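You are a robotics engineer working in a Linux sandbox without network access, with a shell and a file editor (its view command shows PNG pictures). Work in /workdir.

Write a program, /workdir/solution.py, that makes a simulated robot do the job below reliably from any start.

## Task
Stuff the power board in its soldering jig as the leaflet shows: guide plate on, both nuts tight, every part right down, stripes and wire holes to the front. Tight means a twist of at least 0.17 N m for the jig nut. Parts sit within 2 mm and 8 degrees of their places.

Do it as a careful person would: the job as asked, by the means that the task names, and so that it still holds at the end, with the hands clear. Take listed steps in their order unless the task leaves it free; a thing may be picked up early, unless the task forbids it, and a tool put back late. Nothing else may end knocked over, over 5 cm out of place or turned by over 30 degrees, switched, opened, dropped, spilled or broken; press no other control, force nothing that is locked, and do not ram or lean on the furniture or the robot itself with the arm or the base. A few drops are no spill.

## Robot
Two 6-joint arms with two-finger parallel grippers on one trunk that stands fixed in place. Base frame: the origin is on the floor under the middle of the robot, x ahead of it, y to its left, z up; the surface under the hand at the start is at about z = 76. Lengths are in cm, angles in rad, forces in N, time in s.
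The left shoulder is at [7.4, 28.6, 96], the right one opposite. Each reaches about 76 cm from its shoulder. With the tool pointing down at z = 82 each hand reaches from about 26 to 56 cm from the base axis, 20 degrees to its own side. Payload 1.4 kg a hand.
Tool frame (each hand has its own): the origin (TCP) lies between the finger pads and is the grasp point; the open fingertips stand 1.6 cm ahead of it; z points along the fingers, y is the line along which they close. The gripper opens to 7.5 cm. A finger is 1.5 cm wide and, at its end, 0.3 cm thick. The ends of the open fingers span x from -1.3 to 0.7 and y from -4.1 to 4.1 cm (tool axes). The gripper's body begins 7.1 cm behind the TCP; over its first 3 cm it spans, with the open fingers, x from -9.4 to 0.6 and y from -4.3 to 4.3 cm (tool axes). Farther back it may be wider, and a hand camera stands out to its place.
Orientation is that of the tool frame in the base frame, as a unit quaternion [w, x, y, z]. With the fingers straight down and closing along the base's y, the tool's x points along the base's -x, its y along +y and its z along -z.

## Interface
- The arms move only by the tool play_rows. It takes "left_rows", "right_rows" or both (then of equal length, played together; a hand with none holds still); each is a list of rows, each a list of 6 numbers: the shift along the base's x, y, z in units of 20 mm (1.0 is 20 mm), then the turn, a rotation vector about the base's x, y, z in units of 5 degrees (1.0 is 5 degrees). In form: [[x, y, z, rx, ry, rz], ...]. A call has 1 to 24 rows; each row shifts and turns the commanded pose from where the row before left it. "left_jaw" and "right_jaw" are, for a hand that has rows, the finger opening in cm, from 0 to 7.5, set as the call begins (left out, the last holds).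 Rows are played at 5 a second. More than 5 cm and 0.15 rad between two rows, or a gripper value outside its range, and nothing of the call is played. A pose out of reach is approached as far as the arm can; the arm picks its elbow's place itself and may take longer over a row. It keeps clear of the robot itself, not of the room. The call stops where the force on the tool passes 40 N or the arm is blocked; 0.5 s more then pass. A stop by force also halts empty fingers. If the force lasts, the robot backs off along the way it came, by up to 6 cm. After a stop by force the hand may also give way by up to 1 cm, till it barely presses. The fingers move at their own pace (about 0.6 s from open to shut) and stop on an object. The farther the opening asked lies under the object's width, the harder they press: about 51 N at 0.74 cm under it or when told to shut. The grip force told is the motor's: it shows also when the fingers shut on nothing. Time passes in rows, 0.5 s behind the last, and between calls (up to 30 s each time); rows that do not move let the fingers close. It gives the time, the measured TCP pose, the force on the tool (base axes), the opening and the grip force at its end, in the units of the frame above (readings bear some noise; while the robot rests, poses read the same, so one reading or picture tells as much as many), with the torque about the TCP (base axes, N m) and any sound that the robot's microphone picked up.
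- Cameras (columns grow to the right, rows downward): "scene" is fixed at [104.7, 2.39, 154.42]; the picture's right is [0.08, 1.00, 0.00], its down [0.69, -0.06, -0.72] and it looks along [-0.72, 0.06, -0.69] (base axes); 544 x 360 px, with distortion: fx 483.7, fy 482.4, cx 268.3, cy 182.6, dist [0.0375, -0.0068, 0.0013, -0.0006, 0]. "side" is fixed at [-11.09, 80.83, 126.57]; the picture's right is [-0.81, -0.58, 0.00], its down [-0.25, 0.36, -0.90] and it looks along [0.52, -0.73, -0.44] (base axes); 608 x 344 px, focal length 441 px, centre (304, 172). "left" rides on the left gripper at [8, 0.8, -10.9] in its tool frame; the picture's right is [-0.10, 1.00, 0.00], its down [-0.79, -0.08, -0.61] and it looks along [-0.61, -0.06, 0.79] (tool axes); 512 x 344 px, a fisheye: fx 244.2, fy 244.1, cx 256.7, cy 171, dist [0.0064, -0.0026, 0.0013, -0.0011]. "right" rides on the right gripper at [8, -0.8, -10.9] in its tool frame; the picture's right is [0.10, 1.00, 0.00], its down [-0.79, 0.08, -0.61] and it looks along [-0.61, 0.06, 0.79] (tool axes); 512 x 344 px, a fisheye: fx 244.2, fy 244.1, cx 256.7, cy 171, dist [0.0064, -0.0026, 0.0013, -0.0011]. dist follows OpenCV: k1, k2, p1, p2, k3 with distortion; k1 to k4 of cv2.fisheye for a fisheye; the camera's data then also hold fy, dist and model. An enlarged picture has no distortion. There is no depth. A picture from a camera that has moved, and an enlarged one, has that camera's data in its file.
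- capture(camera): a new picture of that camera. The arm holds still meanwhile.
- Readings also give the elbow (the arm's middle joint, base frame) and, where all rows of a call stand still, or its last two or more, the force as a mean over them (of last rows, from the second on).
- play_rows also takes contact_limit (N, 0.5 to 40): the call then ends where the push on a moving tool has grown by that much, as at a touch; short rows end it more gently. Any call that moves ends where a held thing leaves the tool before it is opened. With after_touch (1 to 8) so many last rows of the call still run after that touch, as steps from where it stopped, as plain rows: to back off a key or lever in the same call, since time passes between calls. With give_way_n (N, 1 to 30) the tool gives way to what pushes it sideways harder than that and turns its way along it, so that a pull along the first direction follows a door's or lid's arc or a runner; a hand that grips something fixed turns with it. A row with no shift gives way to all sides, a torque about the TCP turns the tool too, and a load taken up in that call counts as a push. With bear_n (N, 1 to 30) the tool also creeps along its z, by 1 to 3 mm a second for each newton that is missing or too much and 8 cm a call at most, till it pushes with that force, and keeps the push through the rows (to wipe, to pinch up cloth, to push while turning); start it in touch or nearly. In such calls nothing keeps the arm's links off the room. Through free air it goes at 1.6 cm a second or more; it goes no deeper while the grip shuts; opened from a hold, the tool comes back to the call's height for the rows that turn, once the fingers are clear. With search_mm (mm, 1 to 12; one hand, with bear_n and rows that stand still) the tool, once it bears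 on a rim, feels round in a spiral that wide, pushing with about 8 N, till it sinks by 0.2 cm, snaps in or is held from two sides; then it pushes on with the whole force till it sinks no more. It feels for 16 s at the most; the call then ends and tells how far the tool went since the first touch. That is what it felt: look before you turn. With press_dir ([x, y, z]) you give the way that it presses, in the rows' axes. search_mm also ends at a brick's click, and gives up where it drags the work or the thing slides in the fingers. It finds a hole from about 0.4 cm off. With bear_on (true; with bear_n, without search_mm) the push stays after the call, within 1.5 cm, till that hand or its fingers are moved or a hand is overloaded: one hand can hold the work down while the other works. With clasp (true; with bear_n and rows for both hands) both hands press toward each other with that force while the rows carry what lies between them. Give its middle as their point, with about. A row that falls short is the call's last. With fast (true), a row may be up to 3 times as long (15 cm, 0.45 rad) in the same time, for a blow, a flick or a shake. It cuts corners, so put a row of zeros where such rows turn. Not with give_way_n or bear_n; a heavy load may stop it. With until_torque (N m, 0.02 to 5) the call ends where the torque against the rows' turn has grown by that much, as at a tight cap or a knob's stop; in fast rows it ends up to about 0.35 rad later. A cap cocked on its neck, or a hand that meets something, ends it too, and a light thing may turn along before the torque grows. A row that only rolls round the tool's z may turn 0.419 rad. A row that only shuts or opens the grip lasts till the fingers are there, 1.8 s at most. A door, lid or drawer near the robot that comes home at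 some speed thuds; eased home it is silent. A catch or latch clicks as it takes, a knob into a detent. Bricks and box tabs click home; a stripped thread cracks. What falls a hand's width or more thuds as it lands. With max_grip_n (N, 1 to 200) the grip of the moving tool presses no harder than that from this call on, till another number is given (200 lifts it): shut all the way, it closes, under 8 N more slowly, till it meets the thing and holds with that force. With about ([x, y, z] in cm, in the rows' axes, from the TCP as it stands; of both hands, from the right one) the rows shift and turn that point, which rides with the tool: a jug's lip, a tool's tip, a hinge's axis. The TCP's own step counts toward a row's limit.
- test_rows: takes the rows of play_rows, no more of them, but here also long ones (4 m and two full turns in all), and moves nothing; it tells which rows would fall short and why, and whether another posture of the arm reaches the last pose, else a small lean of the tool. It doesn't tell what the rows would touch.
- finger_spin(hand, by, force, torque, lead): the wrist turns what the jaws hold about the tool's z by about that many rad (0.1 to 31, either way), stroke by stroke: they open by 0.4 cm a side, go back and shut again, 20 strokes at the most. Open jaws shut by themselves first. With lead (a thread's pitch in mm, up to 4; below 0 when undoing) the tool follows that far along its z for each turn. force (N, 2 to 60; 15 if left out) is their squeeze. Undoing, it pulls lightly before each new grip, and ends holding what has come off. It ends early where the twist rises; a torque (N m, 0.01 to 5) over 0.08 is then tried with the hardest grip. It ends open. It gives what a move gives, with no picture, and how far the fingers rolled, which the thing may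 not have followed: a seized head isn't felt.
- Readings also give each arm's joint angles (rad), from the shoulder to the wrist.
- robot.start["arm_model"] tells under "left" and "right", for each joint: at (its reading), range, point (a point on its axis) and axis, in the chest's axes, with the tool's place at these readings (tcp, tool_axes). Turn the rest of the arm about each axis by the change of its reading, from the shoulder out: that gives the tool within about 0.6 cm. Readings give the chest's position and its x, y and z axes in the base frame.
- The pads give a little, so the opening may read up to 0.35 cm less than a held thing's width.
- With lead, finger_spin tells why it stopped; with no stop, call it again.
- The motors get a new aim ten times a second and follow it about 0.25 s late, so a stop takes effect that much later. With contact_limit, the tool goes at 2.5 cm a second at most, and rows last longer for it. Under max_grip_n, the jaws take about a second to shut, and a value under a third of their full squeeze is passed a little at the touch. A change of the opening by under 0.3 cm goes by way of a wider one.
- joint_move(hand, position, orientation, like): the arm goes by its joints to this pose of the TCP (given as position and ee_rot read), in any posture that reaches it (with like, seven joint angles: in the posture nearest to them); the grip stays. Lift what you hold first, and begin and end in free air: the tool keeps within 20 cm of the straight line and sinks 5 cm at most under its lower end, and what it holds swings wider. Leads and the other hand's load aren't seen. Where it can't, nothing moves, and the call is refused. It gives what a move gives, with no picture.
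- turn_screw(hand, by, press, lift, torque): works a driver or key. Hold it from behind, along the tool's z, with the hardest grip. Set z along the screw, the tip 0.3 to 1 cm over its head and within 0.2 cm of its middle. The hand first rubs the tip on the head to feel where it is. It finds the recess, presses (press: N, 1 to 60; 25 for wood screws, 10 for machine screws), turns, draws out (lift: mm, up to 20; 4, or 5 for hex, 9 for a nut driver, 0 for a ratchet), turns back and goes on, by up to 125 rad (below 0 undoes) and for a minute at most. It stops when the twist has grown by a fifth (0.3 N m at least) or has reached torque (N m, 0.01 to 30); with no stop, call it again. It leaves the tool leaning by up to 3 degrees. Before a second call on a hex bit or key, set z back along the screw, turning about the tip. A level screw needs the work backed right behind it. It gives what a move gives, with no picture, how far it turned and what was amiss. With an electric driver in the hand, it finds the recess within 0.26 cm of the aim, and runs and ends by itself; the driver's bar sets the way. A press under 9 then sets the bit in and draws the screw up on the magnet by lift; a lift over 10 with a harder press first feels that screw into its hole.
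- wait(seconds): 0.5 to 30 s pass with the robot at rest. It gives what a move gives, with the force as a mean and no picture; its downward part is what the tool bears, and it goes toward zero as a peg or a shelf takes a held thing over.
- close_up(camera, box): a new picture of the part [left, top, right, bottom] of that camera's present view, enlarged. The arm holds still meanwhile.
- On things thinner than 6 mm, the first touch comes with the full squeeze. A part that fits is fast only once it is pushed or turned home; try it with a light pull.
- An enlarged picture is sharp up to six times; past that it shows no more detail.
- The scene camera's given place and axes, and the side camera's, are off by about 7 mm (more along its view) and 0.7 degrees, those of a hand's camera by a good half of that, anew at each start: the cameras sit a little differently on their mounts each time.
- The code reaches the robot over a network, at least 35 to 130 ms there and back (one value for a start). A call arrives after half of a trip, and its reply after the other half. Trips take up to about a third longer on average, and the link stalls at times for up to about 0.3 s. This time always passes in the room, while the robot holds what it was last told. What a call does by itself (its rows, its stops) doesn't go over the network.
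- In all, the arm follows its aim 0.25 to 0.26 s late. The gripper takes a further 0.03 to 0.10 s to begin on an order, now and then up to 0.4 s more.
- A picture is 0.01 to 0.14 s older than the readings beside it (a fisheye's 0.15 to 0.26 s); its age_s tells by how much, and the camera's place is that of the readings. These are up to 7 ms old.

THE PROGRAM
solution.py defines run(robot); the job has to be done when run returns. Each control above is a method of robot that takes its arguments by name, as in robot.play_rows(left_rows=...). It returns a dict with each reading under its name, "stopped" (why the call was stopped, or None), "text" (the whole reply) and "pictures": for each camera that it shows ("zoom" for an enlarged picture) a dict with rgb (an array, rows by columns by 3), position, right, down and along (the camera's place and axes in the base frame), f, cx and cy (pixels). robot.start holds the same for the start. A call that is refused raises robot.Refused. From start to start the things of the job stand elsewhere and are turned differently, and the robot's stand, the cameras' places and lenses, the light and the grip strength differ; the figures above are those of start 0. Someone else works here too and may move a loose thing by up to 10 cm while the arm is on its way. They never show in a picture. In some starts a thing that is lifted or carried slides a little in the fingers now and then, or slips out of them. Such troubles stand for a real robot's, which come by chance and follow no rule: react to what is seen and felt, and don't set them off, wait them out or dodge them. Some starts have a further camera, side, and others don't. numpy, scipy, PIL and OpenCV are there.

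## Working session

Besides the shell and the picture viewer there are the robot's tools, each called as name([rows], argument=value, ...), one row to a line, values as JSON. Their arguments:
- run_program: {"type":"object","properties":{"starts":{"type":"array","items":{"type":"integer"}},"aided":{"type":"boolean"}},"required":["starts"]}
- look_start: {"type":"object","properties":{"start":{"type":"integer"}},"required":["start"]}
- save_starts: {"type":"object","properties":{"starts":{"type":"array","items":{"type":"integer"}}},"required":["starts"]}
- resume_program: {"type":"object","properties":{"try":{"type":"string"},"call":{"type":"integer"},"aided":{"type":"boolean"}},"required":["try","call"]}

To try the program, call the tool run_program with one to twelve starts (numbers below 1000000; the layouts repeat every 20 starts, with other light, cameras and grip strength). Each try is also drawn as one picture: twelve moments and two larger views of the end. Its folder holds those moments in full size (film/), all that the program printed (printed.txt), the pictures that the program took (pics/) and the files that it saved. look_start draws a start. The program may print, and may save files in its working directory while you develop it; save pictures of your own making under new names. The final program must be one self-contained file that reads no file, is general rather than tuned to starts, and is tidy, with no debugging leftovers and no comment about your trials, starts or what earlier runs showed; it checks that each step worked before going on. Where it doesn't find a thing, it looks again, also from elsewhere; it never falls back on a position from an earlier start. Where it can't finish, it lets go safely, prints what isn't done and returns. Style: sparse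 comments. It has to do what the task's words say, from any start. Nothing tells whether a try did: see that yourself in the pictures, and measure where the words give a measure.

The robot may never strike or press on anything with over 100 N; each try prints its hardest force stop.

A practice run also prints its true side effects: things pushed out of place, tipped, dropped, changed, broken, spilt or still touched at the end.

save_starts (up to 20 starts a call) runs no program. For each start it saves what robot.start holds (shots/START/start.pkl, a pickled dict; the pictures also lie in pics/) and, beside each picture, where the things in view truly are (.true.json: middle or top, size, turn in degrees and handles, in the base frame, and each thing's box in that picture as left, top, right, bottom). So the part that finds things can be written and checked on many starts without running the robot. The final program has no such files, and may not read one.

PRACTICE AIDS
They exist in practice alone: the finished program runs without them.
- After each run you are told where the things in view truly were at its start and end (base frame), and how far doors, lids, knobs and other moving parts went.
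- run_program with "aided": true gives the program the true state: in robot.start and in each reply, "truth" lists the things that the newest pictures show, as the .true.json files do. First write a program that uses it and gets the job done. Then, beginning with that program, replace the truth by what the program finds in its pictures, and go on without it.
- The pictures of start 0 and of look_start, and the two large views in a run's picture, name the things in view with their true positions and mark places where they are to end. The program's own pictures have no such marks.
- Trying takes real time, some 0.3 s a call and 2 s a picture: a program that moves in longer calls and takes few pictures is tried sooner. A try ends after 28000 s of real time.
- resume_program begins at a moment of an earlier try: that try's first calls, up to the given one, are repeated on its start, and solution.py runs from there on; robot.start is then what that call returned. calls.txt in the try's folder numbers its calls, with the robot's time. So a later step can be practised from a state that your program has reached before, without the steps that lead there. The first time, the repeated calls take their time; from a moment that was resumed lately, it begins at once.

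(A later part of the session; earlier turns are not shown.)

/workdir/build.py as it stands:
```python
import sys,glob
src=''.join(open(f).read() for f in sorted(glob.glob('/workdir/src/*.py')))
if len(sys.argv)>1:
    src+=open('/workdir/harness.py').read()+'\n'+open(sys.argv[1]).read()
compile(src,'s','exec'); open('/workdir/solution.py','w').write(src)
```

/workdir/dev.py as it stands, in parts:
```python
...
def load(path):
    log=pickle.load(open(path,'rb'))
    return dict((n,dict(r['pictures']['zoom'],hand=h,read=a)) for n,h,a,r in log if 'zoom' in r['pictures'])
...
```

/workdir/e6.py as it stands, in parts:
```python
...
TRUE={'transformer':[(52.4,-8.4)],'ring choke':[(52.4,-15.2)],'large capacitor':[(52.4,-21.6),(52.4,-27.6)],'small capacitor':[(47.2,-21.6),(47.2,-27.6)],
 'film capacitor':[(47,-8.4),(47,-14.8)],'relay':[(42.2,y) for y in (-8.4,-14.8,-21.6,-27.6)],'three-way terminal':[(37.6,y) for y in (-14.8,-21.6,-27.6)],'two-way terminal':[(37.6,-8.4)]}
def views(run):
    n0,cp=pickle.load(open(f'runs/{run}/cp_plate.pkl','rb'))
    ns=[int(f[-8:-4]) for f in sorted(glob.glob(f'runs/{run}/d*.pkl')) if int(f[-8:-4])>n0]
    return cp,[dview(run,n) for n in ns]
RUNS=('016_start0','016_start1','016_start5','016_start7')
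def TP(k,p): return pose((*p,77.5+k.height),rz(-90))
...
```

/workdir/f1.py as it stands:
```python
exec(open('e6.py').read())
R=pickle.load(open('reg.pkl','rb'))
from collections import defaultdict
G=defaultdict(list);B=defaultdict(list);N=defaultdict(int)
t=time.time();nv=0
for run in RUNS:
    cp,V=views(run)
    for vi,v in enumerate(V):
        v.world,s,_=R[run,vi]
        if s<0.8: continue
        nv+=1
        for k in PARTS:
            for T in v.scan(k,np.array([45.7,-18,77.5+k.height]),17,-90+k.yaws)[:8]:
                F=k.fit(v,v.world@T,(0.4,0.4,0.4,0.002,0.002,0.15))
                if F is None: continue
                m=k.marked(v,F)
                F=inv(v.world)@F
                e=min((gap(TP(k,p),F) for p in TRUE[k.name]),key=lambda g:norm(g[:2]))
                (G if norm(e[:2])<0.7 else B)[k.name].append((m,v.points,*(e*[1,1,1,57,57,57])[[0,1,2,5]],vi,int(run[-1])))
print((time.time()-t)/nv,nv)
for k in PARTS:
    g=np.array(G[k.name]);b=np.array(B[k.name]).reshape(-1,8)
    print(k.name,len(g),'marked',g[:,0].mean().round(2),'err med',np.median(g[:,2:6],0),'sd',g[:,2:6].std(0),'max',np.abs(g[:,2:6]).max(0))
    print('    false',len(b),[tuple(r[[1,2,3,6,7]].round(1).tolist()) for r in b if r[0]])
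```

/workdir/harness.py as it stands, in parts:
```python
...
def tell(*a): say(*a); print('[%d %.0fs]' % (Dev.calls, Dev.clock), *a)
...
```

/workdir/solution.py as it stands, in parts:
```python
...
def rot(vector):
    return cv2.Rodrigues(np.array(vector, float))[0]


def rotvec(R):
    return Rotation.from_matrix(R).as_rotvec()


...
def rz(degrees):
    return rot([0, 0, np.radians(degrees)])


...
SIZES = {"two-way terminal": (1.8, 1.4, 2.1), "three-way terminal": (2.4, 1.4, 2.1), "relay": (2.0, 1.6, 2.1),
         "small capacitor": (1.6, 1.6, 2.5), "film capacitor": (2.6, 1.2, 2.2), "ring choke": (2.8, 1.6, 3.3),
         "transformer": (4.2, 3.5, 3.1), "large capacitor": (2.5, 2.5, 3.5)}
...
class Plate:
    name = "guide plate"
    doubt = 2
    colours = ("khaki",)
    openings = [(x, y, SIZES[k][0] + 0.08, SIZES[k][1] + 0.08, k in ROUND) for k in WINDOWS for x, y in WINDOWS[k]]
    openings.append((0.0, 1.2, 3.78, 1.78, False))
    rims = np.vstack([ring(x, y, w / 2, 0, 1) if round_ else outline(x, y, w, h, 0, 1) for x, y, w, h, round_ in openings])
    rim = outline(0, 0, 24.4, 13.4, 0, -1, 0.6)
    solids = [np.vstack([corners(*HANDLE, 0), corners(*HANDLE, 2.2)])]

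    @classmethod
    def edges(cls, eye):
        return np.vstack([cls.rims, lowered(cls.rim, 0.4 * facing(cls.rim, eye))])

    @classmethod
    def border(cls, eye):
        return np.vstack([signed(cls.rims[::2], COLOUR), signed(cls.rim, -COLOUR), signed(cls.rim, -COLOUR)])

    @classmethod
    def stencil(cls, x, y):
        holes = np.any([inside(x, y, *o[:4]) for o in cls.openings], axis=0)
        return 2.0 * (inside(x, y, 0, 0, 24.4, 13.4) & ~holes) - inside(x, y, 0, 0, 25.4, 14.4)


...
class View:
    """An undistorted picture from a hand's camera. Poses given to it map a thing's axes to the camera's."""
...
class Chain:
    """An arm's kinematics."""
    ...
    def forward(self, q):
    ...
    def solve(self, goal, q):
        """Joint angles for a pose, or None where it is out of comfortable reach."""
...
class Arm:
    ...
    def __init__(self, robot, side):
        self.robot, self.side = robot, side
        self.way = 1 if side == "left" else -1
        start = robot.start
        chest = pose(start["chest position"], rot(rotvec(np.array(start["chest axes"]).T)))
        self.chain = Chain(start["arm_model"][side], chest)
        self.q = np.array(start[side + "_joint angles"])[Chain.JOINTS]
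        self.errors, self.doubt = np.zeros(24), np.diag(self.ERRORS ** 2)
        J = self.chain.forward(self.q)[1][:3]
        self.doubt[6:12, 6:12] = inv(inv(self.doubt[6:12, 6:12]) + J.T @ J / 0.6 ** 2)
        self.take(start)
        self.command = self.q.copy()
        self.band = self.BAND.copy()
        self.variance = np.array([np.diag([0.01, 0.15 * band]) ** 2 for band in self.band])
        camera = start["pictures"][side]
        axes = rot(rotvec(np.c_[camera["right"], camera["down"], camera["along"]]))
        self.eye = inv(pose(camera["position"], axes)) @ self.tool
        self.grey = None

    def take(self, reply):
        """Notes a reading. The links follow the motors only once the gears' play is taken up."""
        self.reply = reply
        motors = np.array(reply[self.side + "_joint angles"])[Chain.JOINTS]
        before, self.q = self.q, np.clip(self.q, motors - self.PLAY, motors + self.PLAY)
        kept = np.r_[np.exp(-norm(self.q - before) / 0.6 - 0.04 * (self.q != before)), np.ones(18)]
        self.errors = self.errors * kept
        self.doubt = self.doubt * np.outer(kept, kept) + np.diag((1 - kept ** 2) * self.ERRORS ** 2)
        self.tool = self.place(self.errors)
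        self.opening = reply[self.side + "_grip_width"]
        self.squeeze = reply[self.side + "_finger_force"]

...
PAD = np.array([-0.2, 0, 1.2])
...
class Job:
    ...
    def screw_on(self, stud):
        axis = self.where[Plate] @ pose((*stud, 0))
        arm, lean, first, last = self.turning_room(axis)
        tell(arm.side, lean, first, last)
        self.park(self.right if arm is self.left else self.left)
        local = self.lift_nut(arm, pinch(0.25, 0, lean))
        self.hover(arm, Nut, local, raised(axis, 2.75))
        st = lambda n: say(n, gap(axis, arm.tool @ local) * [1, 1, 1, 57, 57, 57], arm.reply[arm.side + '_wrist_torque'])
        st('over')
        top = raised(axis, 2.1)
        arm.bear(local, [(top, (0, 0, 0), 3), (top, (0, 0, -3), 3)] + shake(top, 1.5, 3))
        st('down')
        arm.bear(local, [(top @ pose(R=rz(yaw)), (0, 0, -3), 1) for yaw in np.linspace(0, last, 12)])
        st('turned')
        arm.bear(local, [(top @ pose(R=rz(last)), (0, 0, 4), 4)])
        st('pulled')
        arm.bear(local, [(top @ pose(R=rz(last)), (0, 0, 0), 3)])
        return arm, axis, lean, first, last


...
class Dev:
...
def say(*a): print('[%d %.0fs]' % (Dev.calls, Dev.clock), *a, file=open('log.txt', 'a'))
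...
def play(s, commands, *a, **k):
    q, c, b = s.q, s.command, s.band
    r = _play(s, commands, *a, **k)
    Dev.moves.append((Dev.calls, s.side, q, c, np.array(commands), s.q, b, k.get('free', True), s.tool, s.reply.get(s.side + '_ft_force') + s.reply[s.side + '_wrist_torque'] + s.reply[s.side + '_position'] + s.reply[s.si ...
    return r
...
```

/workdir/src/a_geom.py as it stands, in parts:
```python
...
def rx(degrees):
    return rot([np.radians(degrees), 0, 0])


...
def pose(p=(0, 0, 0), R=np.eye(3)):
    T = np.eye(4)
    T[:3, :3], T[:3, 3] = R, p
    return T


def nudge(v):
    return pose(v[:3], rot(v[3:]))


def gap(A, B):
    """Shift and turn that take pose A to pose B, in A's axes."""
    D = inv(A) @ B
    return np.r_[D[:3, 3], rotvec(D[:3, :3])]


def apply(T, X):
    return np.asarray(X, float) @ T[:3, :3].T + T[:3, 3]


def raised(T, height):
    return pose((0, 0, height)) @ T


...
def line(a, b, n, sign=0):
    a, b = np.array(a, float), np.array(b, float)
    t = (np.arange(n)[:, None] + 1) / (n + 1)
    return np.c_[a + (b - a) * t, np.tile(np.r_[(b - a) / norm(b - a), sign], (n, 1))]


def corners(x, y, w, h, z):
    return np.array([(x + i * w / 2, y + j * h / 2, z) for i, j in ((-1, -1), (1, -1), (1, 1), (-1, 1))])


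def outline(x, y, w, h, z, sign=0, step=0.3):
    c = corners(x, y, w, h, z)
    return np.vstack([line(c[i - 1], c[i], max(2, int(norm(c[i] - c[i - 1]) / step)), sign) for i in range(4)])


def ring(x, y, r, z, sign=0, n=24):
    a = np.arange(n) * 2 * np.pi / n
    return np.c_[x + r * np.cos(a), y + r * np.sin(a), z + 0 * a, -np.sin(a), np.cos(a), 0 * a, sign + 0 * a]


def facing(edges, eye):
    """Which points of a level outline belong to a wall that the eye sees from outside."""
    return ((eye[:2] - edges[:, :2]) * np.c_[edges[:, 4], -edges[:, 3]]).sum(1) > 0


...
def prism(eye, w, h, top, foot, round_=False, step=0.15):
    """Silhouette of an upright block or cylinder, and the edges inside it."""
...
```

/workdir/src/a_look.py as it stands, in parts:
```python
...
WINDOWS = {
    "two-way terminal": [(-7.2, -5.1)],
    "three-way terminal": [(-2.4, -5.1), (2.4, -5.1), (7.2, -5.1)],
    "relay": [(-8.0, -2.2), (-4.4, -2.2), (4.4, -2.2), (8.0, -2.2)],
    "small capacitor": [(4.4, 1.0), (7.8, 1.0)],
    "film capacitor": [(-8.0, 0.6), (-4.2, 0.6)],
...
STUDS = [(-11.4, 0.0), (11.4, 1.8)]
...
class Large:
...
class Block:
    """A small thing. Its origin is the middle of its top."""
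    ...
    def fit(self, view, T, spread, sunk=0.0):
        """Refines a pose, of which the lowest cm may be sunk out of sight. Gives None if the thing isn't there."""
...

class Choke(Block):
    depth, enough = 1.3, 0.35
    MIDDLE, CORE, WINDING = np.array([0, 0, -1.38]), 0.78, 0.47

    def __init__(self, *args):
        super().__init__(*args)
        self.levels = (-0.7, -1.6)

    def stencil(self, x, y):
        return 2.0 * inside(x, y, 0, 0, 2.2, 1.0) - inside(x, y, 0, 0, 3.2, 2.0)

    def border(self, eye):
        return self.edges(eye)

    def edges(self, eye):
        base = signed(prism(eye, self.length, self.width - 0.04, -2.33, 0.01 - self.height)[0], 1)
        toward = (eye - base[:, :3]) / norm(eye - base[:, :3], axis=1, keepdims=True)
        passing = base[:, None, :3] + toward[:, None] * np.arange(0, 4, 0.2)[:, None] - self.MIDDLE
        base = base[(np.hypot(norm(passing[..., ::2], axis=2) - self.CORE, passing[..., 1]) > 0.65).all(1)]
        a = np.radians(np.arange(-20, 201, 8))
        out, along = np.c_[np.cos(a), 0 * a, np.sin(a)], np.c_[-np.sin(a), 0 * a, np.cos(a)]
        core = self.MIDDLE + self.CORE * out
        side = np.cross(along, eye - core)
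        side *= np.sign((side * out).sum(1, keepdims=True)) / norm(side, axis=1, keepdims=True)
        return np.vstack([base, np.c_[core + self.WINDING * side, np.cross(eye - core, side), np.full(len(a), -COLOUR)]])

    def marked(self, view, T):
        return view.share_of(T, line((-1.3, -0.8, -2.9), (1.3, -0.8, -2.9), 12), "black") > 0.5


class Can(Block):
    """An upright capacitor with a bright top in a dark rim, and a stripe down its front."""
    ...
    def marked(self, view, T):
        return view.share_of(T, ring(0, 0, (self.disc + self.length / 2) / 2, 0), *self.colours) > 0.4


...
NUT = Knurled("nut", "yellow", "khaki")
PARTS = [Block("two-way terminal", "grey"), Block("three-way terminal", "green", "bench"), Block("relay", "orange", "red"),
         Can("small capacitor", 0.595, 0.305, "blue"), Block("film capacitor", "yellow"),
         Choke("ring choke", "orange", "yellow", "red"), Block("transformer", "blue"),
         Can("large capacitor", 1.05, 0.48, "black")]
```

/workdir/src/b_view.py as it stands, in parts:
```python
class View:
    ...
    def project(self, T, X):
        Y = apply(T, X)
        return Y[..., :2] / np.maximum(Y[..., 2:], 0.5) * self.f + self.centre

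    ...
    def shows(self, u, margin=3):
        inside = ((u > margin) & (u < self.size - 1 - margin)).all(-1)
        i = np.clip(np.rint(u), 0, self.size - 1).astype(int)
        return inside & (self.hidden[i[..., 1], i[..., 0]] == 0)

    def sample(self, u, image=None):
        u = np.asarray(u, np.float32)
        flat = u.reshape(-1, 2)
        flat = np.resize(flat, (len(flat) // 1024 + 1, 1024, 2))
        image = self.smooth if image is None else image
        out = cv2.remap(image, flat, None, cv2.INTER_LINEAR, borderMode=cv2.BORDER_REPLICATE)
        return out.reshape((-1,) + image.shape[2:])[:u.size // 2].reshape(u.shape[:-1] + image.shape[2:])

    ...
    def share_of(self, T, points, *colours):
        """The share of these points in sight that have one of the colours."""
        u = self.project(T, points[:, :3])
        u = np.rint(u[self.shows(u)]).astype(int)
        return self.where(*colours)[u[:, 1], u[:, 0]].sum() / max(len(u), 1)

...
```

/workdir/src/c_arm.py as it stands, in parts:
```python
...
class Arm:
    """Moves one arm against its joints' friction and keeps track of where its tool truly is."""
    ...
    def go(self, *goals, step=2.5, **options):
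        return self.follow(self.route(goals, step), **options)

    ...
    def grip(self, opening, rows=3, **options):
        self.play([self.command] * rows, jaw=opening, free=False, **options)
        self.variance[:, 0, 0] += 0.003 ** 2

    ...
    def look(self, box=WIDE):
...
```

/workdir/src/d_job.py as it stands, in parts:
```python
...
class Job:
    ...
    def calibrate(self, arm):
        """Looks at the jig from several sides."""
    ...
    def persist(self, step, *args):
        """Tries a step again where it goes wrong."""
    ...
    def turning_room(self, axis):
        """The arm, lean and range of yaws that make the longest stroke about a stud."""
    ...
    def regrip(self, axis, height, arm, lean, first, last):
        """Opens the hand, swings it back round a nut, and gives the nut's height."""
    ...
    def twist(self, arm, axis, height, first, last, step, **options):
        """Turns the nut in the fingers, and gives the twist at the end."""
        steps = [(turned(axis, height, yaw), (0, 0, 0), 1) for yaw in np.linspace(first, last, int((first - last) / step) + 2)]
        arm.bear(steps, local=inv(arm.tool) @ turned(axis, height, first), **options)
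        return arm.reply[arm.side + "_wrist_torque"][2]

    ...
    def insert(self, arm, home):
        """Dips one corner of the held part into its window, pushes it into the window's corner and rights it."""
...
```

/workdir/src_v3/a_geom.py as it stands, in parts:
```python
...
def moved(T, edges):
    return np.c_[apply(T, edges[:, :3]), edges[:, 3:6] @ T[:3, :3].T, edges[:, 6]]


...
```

View /workdir/v/a.png

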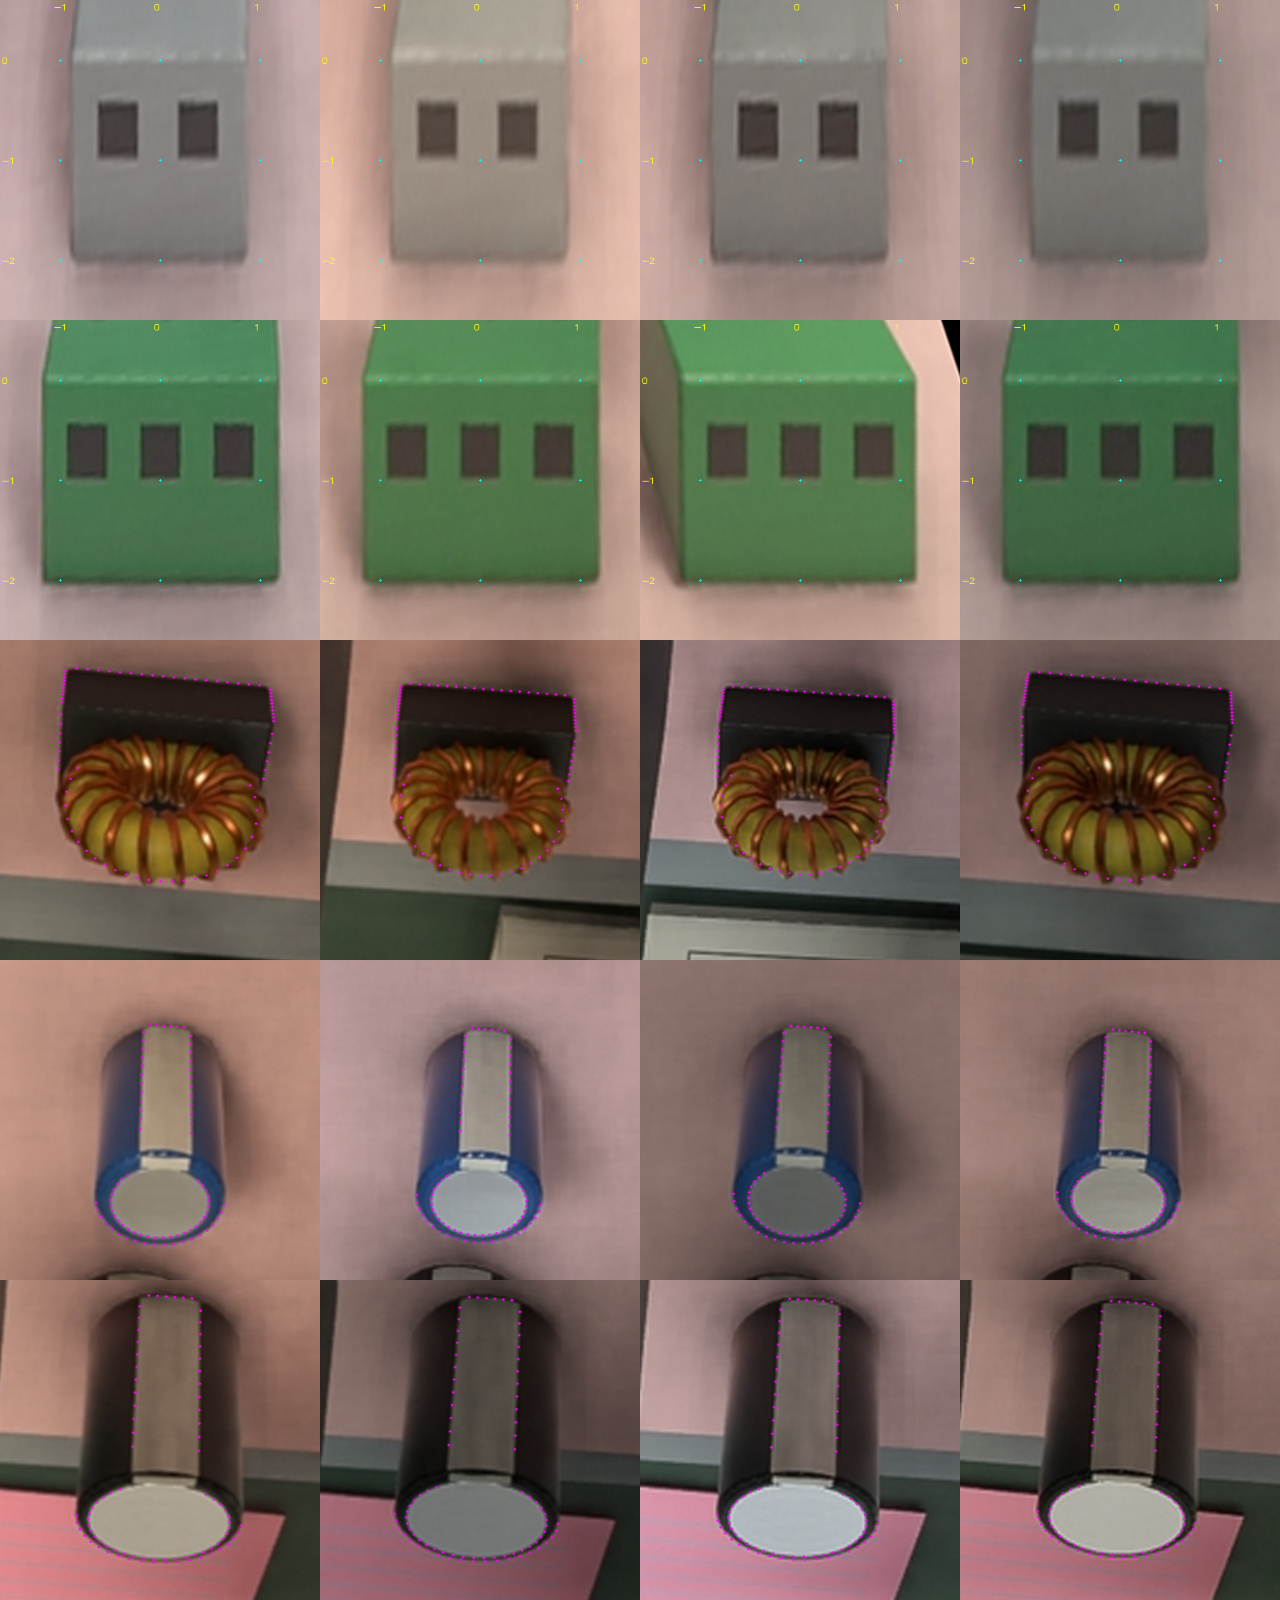

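```bash
cd /workdir && python - <<'E'
s=open('src/a_look.py').read()
s=s.replace('''class Choke(Block):''','''class Terminal(Block):
    """A block with wire holes in its front."""

    def __init__(self, name, holes, *colours):
        super().__init__(name, *colours)
        front = pose((0, -self.width / 2, 0), rx(90))
        rims = np.vstack([outline(x, -0.7, 0.4, 0.56, 0, 1, 0.14) for x in holes])
        self.holes = np.c_[apply(front, rims[:, :3]), rims[:, 3:6] @ front[:3, :3].T, rims[:, 6]]
        self.spots = np.array([[(x, -self.width / 2, z) for x in holes] for z in (-0.7, -1.5)])

    def edges(self, eye):
        body = prism(eye, self.length - 0.04, self.width - 0.04, -0.01, 0.06 - self.height)
        return np.vstack([*body] + [self.holes] * int(eye[1] < -0.3 * norm(eye)))

    def marked(self, view, T):
        holes, wall = view.sample(view.project(T, self.spots))[..., 1]
        return (holes < 0.85 * wall).all()


class Choke(Block):''')
s=s.replace('''PARTS = [Block("two-way terminal", "grey"), Block("three-way terminal", "green", "bench"), Block("relay", "orange", "red"),
         Can("small capacitor", 0.595, 0.305, "blue"), Block("film capacitor", "yellow"),
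''','''PARTS = [Terminal("two-way terminal", (-0.41, 0.41), "grey"), Terminal("three-way terminal", (-0.74, 0, 0.74), "green", "bench"),
         Block("relay", "orange", "red"), Can("small capacitor", 0.595, 0.305, "blue"), Block("film capacitor", "yellow"),
''')
s=s.replace('''        return view.share_of(T, ring(0, 0, (self.disc + self.length / 2) / 2, 0), *self.colours) > 0.4
''','''        wall = np.vstack([ring(0, 0, self.length / 2, z) for z in (-0.3, -0.7, -1.1)])
        wall = wall[facing(wall, inv(T)[:3, 3]) & (abs(wall[:, 0]) > self.stripe + 0.1)]
        return view.share_of(T, np.vstack([wall, ring(0, 0, self.disc + 0.1, 0)]), *self.colours) > 0.3
''')
s=s.replace('''        return view.share_of(T, line((-1.3, -0.8, -2.9), (1.3, -0.8, -2.9), 12), "black") > 0.5''','''        return view.share_of(T, line((-1.3, -0.8, -2.5), (1.3, -0.8, -2.5), 12), "black", "bench", "brown") > 0.6''')
open('src/a_look.py','w').write(s)
s=open('e6.py').read()
s=s.replace("def TP(","def moved(T, edges): return np.c_[apply(T, edges[:, :3]), edges[:, 3:6] @ T[:3, :3].T, edges[:, 6]]\ndef TP(")
open('e6.py','w').write(s)
E
cat > f3.py <<'E'
exec(open('e6.py').read())
R=pickle.load(open('reg.pkl','rb'))
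VV=[]
for run in RUNS:
    cp,V=views(run)
    for vi,v in enumerate(V):
        W,s,n=R[run,vi]
        if s>=0.86 and vi>=5: v.world=W; VV.append(v)
def ev(k):
    g=[]
    for v in VV:
        for p in TRUE[k.name]:
            T=v.world@TP(k,p)
            if T[2,3]>18 or T[2,3]<3 or not v.shows(v.project(T,np.vstack([corners(0,0,k.length,k.width,z) for z in (0,-k.height)])),5).all(): continue
            F=k.fit(v,T@nudge([0.1,0.15,-0.1,0,0,0.03]),(0.4,0.4,1.0,.002,.002,.15))
            if F is not None: g.append(gap(T,F)*[1,1,1,57,57,57])
    g=np.array(g)[:,[0,1,2,5]]; return len(g),np.median(g,0).round(2),g.std(0).round(2)
for k in PARTS: print(k.name,*ev(k))
k=PARTS[5]
for m,c,w in ((-1.41,0.8,0.49),(-1.38,0.76,0.45),(-1.36,0.75,0.45),(-1.33,0.75,0.43),(-1.4,0.75,0.45)):
    k.MIDDLE,k.CORE,k.WINDING=np.array([0,0,m]),c,w; print(m,c,w,*ev(k))
for k in PARTS[3],PARTS[7]:
    d=k.disc
    for f in (0.99,0.98): k.disc=d*f; print(k.name,k.disc,*ev(k))
E
python f3.py; python f1.py
```

```text
two-way terminal 12 [ 0.   -0.01  0.09 -0.3 ] [0.03 0.04 0.12 1.34]
three-way terminal 45 [-0.   -0.02  0.05  0.03] [0.01 0.03 0.05 0.21]
relay 55 [ 0.   -0.01  0.03  0.06] [0.02 0.02 0.05 0.23]
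small capacitor 40 [-0.01  0.05 -0.07 -0.22] [0.03 0.05 0.08 0.3 ]
film capacitor 45 [ 0.   -0.01  0.02  0.13] [0.01 0.02 0.04 0.15]
ring choke 11 [-0.01  0.09 -0.17  0.08] [0.04 0.03 0.06 0.05]
transformer 6 [ 0.   -0.01  0.   -0.07] [0.   0.02 0.02 0.07]
large capacitor 17 [ 0.    0.05 -0.04  0.15] [0.02 0.02 0.03 0.4 ]
-1.41 0.8 0.49 11 [-0.01  0.1  -0.2   0.11] [0.05 0.03 0.06 0.1 ]
-1.38 0.76 0.45 11 [-0.01  0.07 -0.11  0.07] [0.03 0.03 0.05 0.1 ]
-1.36 0.75 0.45 11 [-0.01  0.07 -0.11  0.  ] [0.03 0.03 0.05 0.1 ]
-1.33 0.75 0.43 11 [-0.01  0.07 -0.11  0.02] [0.03 0.03 0.05 0.09]
-1.4 0.75 0.45 11 [-0.01  0.06 -0.09  0.04] [0.03 0.03 0.05 0.13]
small capacitor 0.58905 40 [-0.01  0.02 -0.02 -0.22] [0.03 0.05 0.09 0.3 ]
small capacitor 0.5831 40 [-0.   -0.01  0.02 -0.28] [0.04 0.05 0.1  0.33]
large capacitor 1.0395 17 [-0.    0.01  0.01  0.19] [0.01 0.02 0.03 0.4 ]
large capacitor 1.029 17 [-0.   -0.02  0.05  0.24] [0.03 0.03 0.04 0.46]
1.6279425201835214 91
two-way terminal 37 marked 0.46 err med [ 0.009 -0.028  0.119  0.205] sd [0.063 0.033 0.087 1.032] max [0.247 0.112 0.331 2.544]
    false 2 [(59.0, -4.1, 14.9, 7.0, 7.0)]
three-way terminal 117 marked 0.44 err med [-0.014 -0.025  0.098  0.148] sd [0.051 0.031 0.103 0.397] max [0.188 0.148 0.567 1.381]
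    false 0 []
relay 191 marked 1.0 err med [ 0.006 -0.002  0.022  0.179] sd [0.03  0.034 0.074 0.464] max [0.221 0.125 0.276 3.362]
    false 0 []
small capacitor 106 marked 0.95 err med [-0.007  0.053 -0.071 -0.08 ] sd [0.044 0.084 0.084 0.682] max [0.164 0.283 0.214 2.593]
    false 1 [(57.0, -16.0, 6.6, 5.0, 7.0)]
film capacitor 110 marked 1.0 err med [ 0.003 -0.012  0.021  0.107] sd [0.028 0.042 0.056 0.288] max [0.116 0.168 0.156 0.944]
    false 0 []
ring choke 48 marked 1.0 err med [-0.009  0.115 -0.165  0.002] sd [0.083 0.101 0.15  0.989] max [0.243 0.481 0.63  3.3  ]
    false 27 [(56.0, -0.9, -5.0, 15.0, 0.0), (56.0, -6.7, -10.2, 4.0, 1.0)]
transformer 51 marked 1.0 err med [-0.001 -0.002 -0.     0.049] sd [0.04  0.117 0.178 0.167] max [0.136 0.674 1.065 0.402]
    false 1 [(98.0, -0.3, 0.8, 0.0, 1.0)]
large capacitor 80 marked 0.71 err med [ 0.011  0.107 -0.087  0.183] sd [0.058 0.068 0.068 0.401] max [0.195 0.291 0.251 1.098]
    false 0 []
```

```bash
cd /workdir && python - <<'E'
s=open('src/a_look.py').read()
s=s.replace("np.array([0, 0, -1.38]), 0.78, 0.47","np.array([0, 0, -1.4]), 0.75, 0.45").replace("prism(eye, self.length, self.width - 0.04, -2.33","prism(eye, self.length - 0.03, self.width - 0.04, -2.33")
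s=s.replace('0.595, 0.305, "blue"','0.587, 0.305, "blue"').replace('1.05, 0.48, "black")','1.04, 0.48, "black", "brown", "bench")')
s=s.replace('''[self.holes] * int(eye[1] < -0.3 * norm(eye)))''','''[self.holes] * self.shows_front(eye))''')
s=s.replace('''        return (holes < 0.85 * wall).all()
''','''        return not self.shows_front(inv(T)[:3, 3]) or (holes < 0.85 * wall).all()
''')
s=s.replace('''    def edges(self, eye):
        body = prism(''','''    def shows_front(self, eye):
        return bool(eye[1] < -0.3 * norm(eye))

    def edges(self, eye):
        body = prism(''')
open('src/a_look.py','w').write(s)
E
python f1.py
cat > g1.py <<'E'
def prefix(job):
    job.persist(job.survey)
    job.persist(job.seat_board); tell('board done')
    job.persist(job.fit_plate); tell('plate done', gap(raised(job.jig.place,0.33), job.plate.place)*[1,1,1,57,57,57])
    job.calibrate(job.right)
def nut_test(job, stud):
    axis = job.plate.place @ pose((*stud, 0))
    room = arm, lean, first, last = job.turning_room(axis)
    tell(arm.side, lean, first, last)
    job.persist(job.start_nut, axis, *room)
    height = 2.0; out = []
    for i in range(30):
        height = job.regrip(axis, height, *room)
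        arm.grip(2.2, rows=2)
        t = job.twist(arm, axis, height, first, last, 16, fast=True)
        say('stroke', i, height, t, arm.squeeze, arm.opening); out.append('%.2f/%.2f' % (height, t))
        if t > 0.22 and height < 1.45: break
    tell('strokes', ' '.join(out), arm.squeeze)
    height = job.regrip(axis, height, *room)
    y = first; out = []
    for jaw in (2.3, 2.2, 2.1, 2.0, 1.85, 1.7, 0)[:4 if stud is STUDS[1] else 7]:
        arm.grip(3.2, rows=2); arm.grip(jaw, rows=3)
        t = job.twist(arm, axis, height, y, y - 24, 4); y -= 24
        out.append('%.2f: %.2f Nm %.0f N;' % (jaw, t, arm.squeeze))
    tell('tight', ' '.join(out))
    arm.grip(4.4); arm.go(raised(arm.tool, 3)); arm.look(Arm.MIDDLE)
def script(job):
    prefix(job)
    if Dev.robot.start['left_position'][1] in NUT_STARTS:
        for stud in STUDS: nut_test(job, stud)
        return
    for kind in PARTS:
        for window in WINDOWS[kind.name]:
            tell(kind.name, window, job.persist(job.fit_part, kind, window))
E
python - <<'E'
import pickle,glob
for s in range(0,20):
    try:
        d=pickle.load(open(f'/workdir/shots/{s}/start.pkl','rb')); print(s,d['left_position'],d['chest position'])
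    except Exception as e: print(s,e)
E
```

```text
1.8918838107978904 91
two-way terminal 37 marked 1.0 err med [ 0.009 -0.028  0.119  0.205] sd [0.063 0.033 0.087 1.032] max [0.247 0.112 0.331 2.544]
    false 2 [(46.0, -3.8, 14.5, 7.0, 5.0), (59.0, -4.1, 14.9, 7.0, 7.0)]
three-way terminal 117 marked 0.99 err med [-0.014 -0.025  0.098  0.148] sd [0.051 0.031 0.103 0.397] max [0.188 0.148 0.567 1.381]
    false 0 []
relay 191 marked 1.0 err med [ 0.006 -0.002  0.022  0.179] sd [0.03  0.034 0.074 0.464] max [0.221 0.125 0.276 3.362]
    false 0 []
small capacitor 107 marked 0.94 err med [-0.01   0.025 -0.026 -0.077] sd [0.046 0.079 0.092 0.669] max [0.219 0.244 0.28  2.503]
    false 1 [(53.0, -16.0, 6.5, 5.0, 7.0)]
film capacitor 110 marked 1.0 err med [ 0.003 -0.012  0.021  0.107] sd [0.028 0.042 0.056 0.288] max [0.116 0.168 0.156 0.944]
    false 0 []
ring choke 48 marked 1.0 err med [-0.002  0.009  0.011 -0.006] sd [0.036 0.086 0.13  0.699] max [0.108 0.288 0.367 2.363]
    false 31 []
transformer 51 marked 1.0 err med [-0.001 -0.002 -0.     0.049] sd [0.04  0.117 0.178 0.167] max [0.136 0.674 1.065 0.402]
    false 1 [(98.0, -0.3, 0.8, 0.0, 1.0)]
large capacitor 81 marked 1.0 err med [ 0.006  0.058 -0.042  0.255] sd [0.048 0.075 0.073 0.416] max [0.156 0.289 0.212 1.511]
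    false 0 []
0 [26.96, 4.71, 98.92] [0.0, -0.01, 96.0]
1 [26.21, 8.1, 98.81] [-0.01, 0.0, 96.0]
2 [26.81, 5.75, 98.94] [-0.01, -0.02, 96.0]
3 [25.93, 8.41, 98.78] [-0.02, -0.01, 96.0]
4 [26.06, 8.77, 98.7] [0.01, -0.01, 96.0]
5 [26.99, 4.85, 98.87] [0.01, -0.0, 96.0]
6 [26.34, 5.91, 98.89] [0.02, -0.0, 96.01]
7 [25.9, 8.09, 98.81] [-0.02, 0.0, 96.0]
8 [26.94, 5.0, 98.94] [-0.0, -0.0, 96.01]
9 [26.76, 5.66, 98.92] [-0.0, -0.0, 96.01]
10 [26.31, 7.39, 98.79] [-0.01, -0.01, 95.98]
11 [26.27, 6.52, 101.48] [-0.0, -0.01, 95.99]
12 [31.13, 11.47, 98.81] [-0.01, -0.01, 96.0]
13 [26.5, 5.6, 99.0] [-0.01, 0.01, 95.99]
14 [31.64, 10.9, 98.82] [-0.01, -0.01, 96.0]
15 [26.03, 8.95, 98.68] [-0.01, 0.0, 95.99]
16 [27.07, 4.5, 98.94] [-0.01, -0.0, 96.01]
17 [26.81, 5.84, 100.94] [0.0, -0.01, 95.99]
18 [26.69, 4.65, 98.94] [0.01, -0.01, 95.99]
19 [26.42, 7.35, 98.79] [-0.0, -0.0, 95.99]
```

```bash
cd /workdir && cat > mock.py <<'E'
"""Ideal stand-in for the robot and the vision, to catch errors in the job's logic."""
import sys,os,pickle
os.makedirs('/tmp/mock',exist_ok=True); code=open('/workdir/solution.py').read(); os.chdir('/tmp/mock'); open('log.txt','w')
exec(compile(code,'/workdir/solution.py','exec'))
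START=pickle.load(open('/workdir/shots/%s/start.pkl'%sys.argv[1],'rb')); DX=float(sys.argv[2]) if len(sys.argv)>2 else 0
TRUE={'transformer':[(52.4,-8.4)],'ring choke':[(52.4,-15.2)],'large capacitor':[(52.4,-21.6),(52.4,-27.6)],'small capacitor':[(47.2,-21.6),(47.2,-27.6)],
 'film capacitor':[(47,-8.4),(47,-14.8)],'relay':[(42.2,y) for y in (-8.4,-14.8,-21.6,-27.6)],'three-way terminal':[(37.6,y) for y in (-14.8,-21.6,-27.6)],'two-way terminal':[(37.6,-8.4)]}
W=[[k,pose((x,y,77.5+SIZES[k][2]),rz(-90))] for k in TRUE for x,y in TRUE[k]]+[['nut',pose((35.8,y,78.2),rz(-90))] for y in (6,14)]
W+=[['jig',pose((46.4,10,79.37),rz(-90))],['board',pose((45.2,30.5,77.8))],['guide plate',pose((45.2,45.5,78.2))]]
for w in W: w[1][0,3]+=DX
Arm.BAND=Arm.BAND*1e-3; Arm.PLAY=Arm.PLAY*0; Arm.STIFFNESS=Arm.STIFFNESS*100; Arm.SCATTER=Arm.SCATTER*0.1
class Robot:
    class Refused(Exception): pass
    def __init__(s):
        s.start=START; chest=pose(START["chest position"], rot(rotvec(np.array(START["chest axes"]).T)))
        s.ch={a:Chain(START['arm_model'][a],chest) for a in('left','right')}; s.q={a:np.array(START[a+'_joint angles'])[Chain.JOINTS] for a in s.ch}
        s.w={a:7.5 for a in s.ch}; s.held={}; s.clock=0; s.turn=0
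    def T(s,a): return s.ch[a].forward(s.q[a])[0]
    def reply(s):
        r=dict(clock=s.clock,stopped=None,text='')
        for a in s.ch: r.update({a+'_joint angles':list(np.insert(s.q[a],2,0)),a+'_grip_width':s.w[a],a+'_finger_force':0,a+'_ft_force':[0,0,0],a+'_wrist_torque':[0,0,0.3 if a in s.held and s.held[a][0][0]=='nut' and s.held[a][0][1][2,3]<80.95 else 0.08],a+'_position':list(s.T(a)[:3,3])})
        return r
    def play_rows(s,**k):
        for a in s.ch:
            if a+'_rows' not in k: continue
            rows=k[a+'_rows']; assert 1<=len(rows)<=24; s.clock+=len(rows)*0.2+0.6
            if a+'_jaw' in k:
                j=k[a+'_jaw']; s.held.pop(a,None); s.w[a]=j
                for w in W:
                    p,L={'board':((0,1.2,1.5),3.4),'guide plate':((0,-2,1.1),3.0),'jig':((0,0,-99),1)}.get(w[0]) or ((0,0,-0.6),SIZES[w[0]][0])
                    if norm(apply(w[1],p)-apply(s.T(a),PAD))<1.2 and j<L: s.held[a]=(w,inv(s.T(a))@w[1]); s.w[a]=L-0.05
            T=s.T(a)
            for r in rows:
                f=3 if k.get('fast') else 1; assert norm(r[:3])*2<=5*f and np.radians(norm(r[3:])*5)<=0.15*f
                T=pose(T[:3,3]+2*np.array(r[:3]),rot(np.radians(5*np.array(r[3:])))@T[:3,:3]); s.q[a]=s.ch[a].solve(T,s.q[a])
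            if a in s.held:
                w,l=s.held[a]; w[1]=s.T(a)@l
                if w[0]=='nut' and k.get('fast'): w[1][2,3]=max(80.9,w[1][2,3]-0.15)
        return s.reply()
    def close_up(s,camera,box):
        s.clock+=0.2; s.cam=camera
        return dict(pictures=dict(zoom=dict(rgb=np.full((64,64,3),100,np.uint8),f=30,cx=32,cy=32)),stopped=None,text='',clock=s.clock)
R=Robot()
def cam(): return getattr(Dev.job,R.cam).eye@inv(R.T(R.cam))
def nearest(name,view,T,d):
    view.covariance=np.diag([1e-4]*3+[1e-6]*3); view.points=99; view.marks.append((T,np.zeros((1,7)),1.0))
    c=[cam()@w[1] for w in W if w[0]==name and norm((cam()@w[1]-T)[:3,3])<d]
    if c and name=='nut': c=[pose(c[0][:3,3],T[:3,:3])]
    return c[0] if c else None
Large.match=lambda s,v,T,slack,level=False: nearest(s.name,v,T,2*slack+0.3)
Large.seek=lambda s,v,c,r,y: nearest(s.name,v,v.world@pose(c),r)
Block.fit=lambda s,v,T,spread,sunk=0: nearest(s.name,v,T,1.0)
for c in (Block,Terminal,Choke,Can): c.marked=lambda *a: True
View.scan=lambda v,k,c,r,y: [w[1] for w in W if w[0]==k.name and norm(w[1][:2,3]-c[:2])<min(r,11)]
View.share_of=lambda *a: 1.0
def learn(s): s.grey=np.ones(3)*50; return True
Arm.learn_camera=learn
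if len(sys.argv)>3: exec(sys.argv[3])
run(R)
E
(cat g1.py; echo "NUT_STARTS=(8.1,8.41)") > /tmp/g.py && python build.py /tmp/g.py && python mock.py 0 && python mock.py 1
```

```text
[33 47s] board done
[57 81s] plate done [-0.   -0.   -0.01  0.    0.   -0.  ]
[88 125s] two-way terminal (-7.2, -5.1) (np.True_, 'left', 12)
[118 162s] three-way terminal (-2.4, -5.1) (np.True_, 'right', 27)
[137 186s] three-way terminal (2.4, -5.1) (np.True_, 'right', 15)
[156 211s] three-way terminal (7.2, -5.1) (np.True_, 'right', 12)
[176 239s] relay (-8.0, -2.2) (np.True_, 'left', 18)
[213 287s] relay (-4.4, -2.2) (np.True_, 'left', 12)
[233 312s] relay (4.4, -2.2) (np.True_, 'right', 18)
[252 337s] relay (8.0, -2.2) (np.True_, 'right', 12)
[271 361s] small capacitor (4.4, 1.0) (np.True_, 'right', 24)
[290 386s] small capacitor (7.8, 1.0) (np.True_, 'right', 18)
[326 432s] film capacitor (-8.0, 0.6) (np.True_, 'left', 12)
[363 481s] film capacitor (-4.2, 0.6) (np.True_, 'left', 12)
[400 530s] ring choke (-2.0, 4.8) (np.True_, 'left', 12)
[437 580s] transformer (-7.2, 4.0) (np.True_, 'left', 12)
[474 630s] large capacitor (3.0, 4.5) (np.True_, 'left', 12)
[494 656s] large capacitor (7.4, 4.5) (np.True_, 'right', 27)
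[494 656s] END wall 95
[33 48s] board done
[57 83s] plate done [-0.   -0.   -0.01  0.    0.   -0.  ]
[66 96s] left 10 100 -125
[121 192s] strokes 2.10/0.08 1.95/0.08 1.80/0.08 1.65/0.08 1.50/0.08 1.35/0.30 0
[145 229s] tight 2.30: 0.30 Nm 0 N; 2.20: 0.30 Nm 0 N; 2.10: 0.30 Nm 0 N; 2.00: 0.30 Nm 0 N; 1.85: 0.30 Nm 0 N; 1.70: 0.30 Nm 0 N; 0.00: 0.30 Nm 0 N;
[148 231s] right 10 125 -80
[196 317s] strokes 2.10/0.08 1.95/0.08 1.80/0.08 1.65/0.08 1.50/0.08 1.35/0.30 0
[211 340s] tight 2.30: 0.30 Nm 0 N; 2.20: 0.30 Nm 0 N; 2.10: 0.30 Nm 0 N; 2.00: 0.30 Nm 0 N;
[214 343s] END wall 20
```

```bash
cd /workdir && sed -i "s/if Dev.robot.start\['left_position'\]\[1\] in NUT_STARTS:/if Dev.robot.start['left_position'][1] > 7.5:/" g1.py && python build.py g1.py
```

```text
(no output)
```

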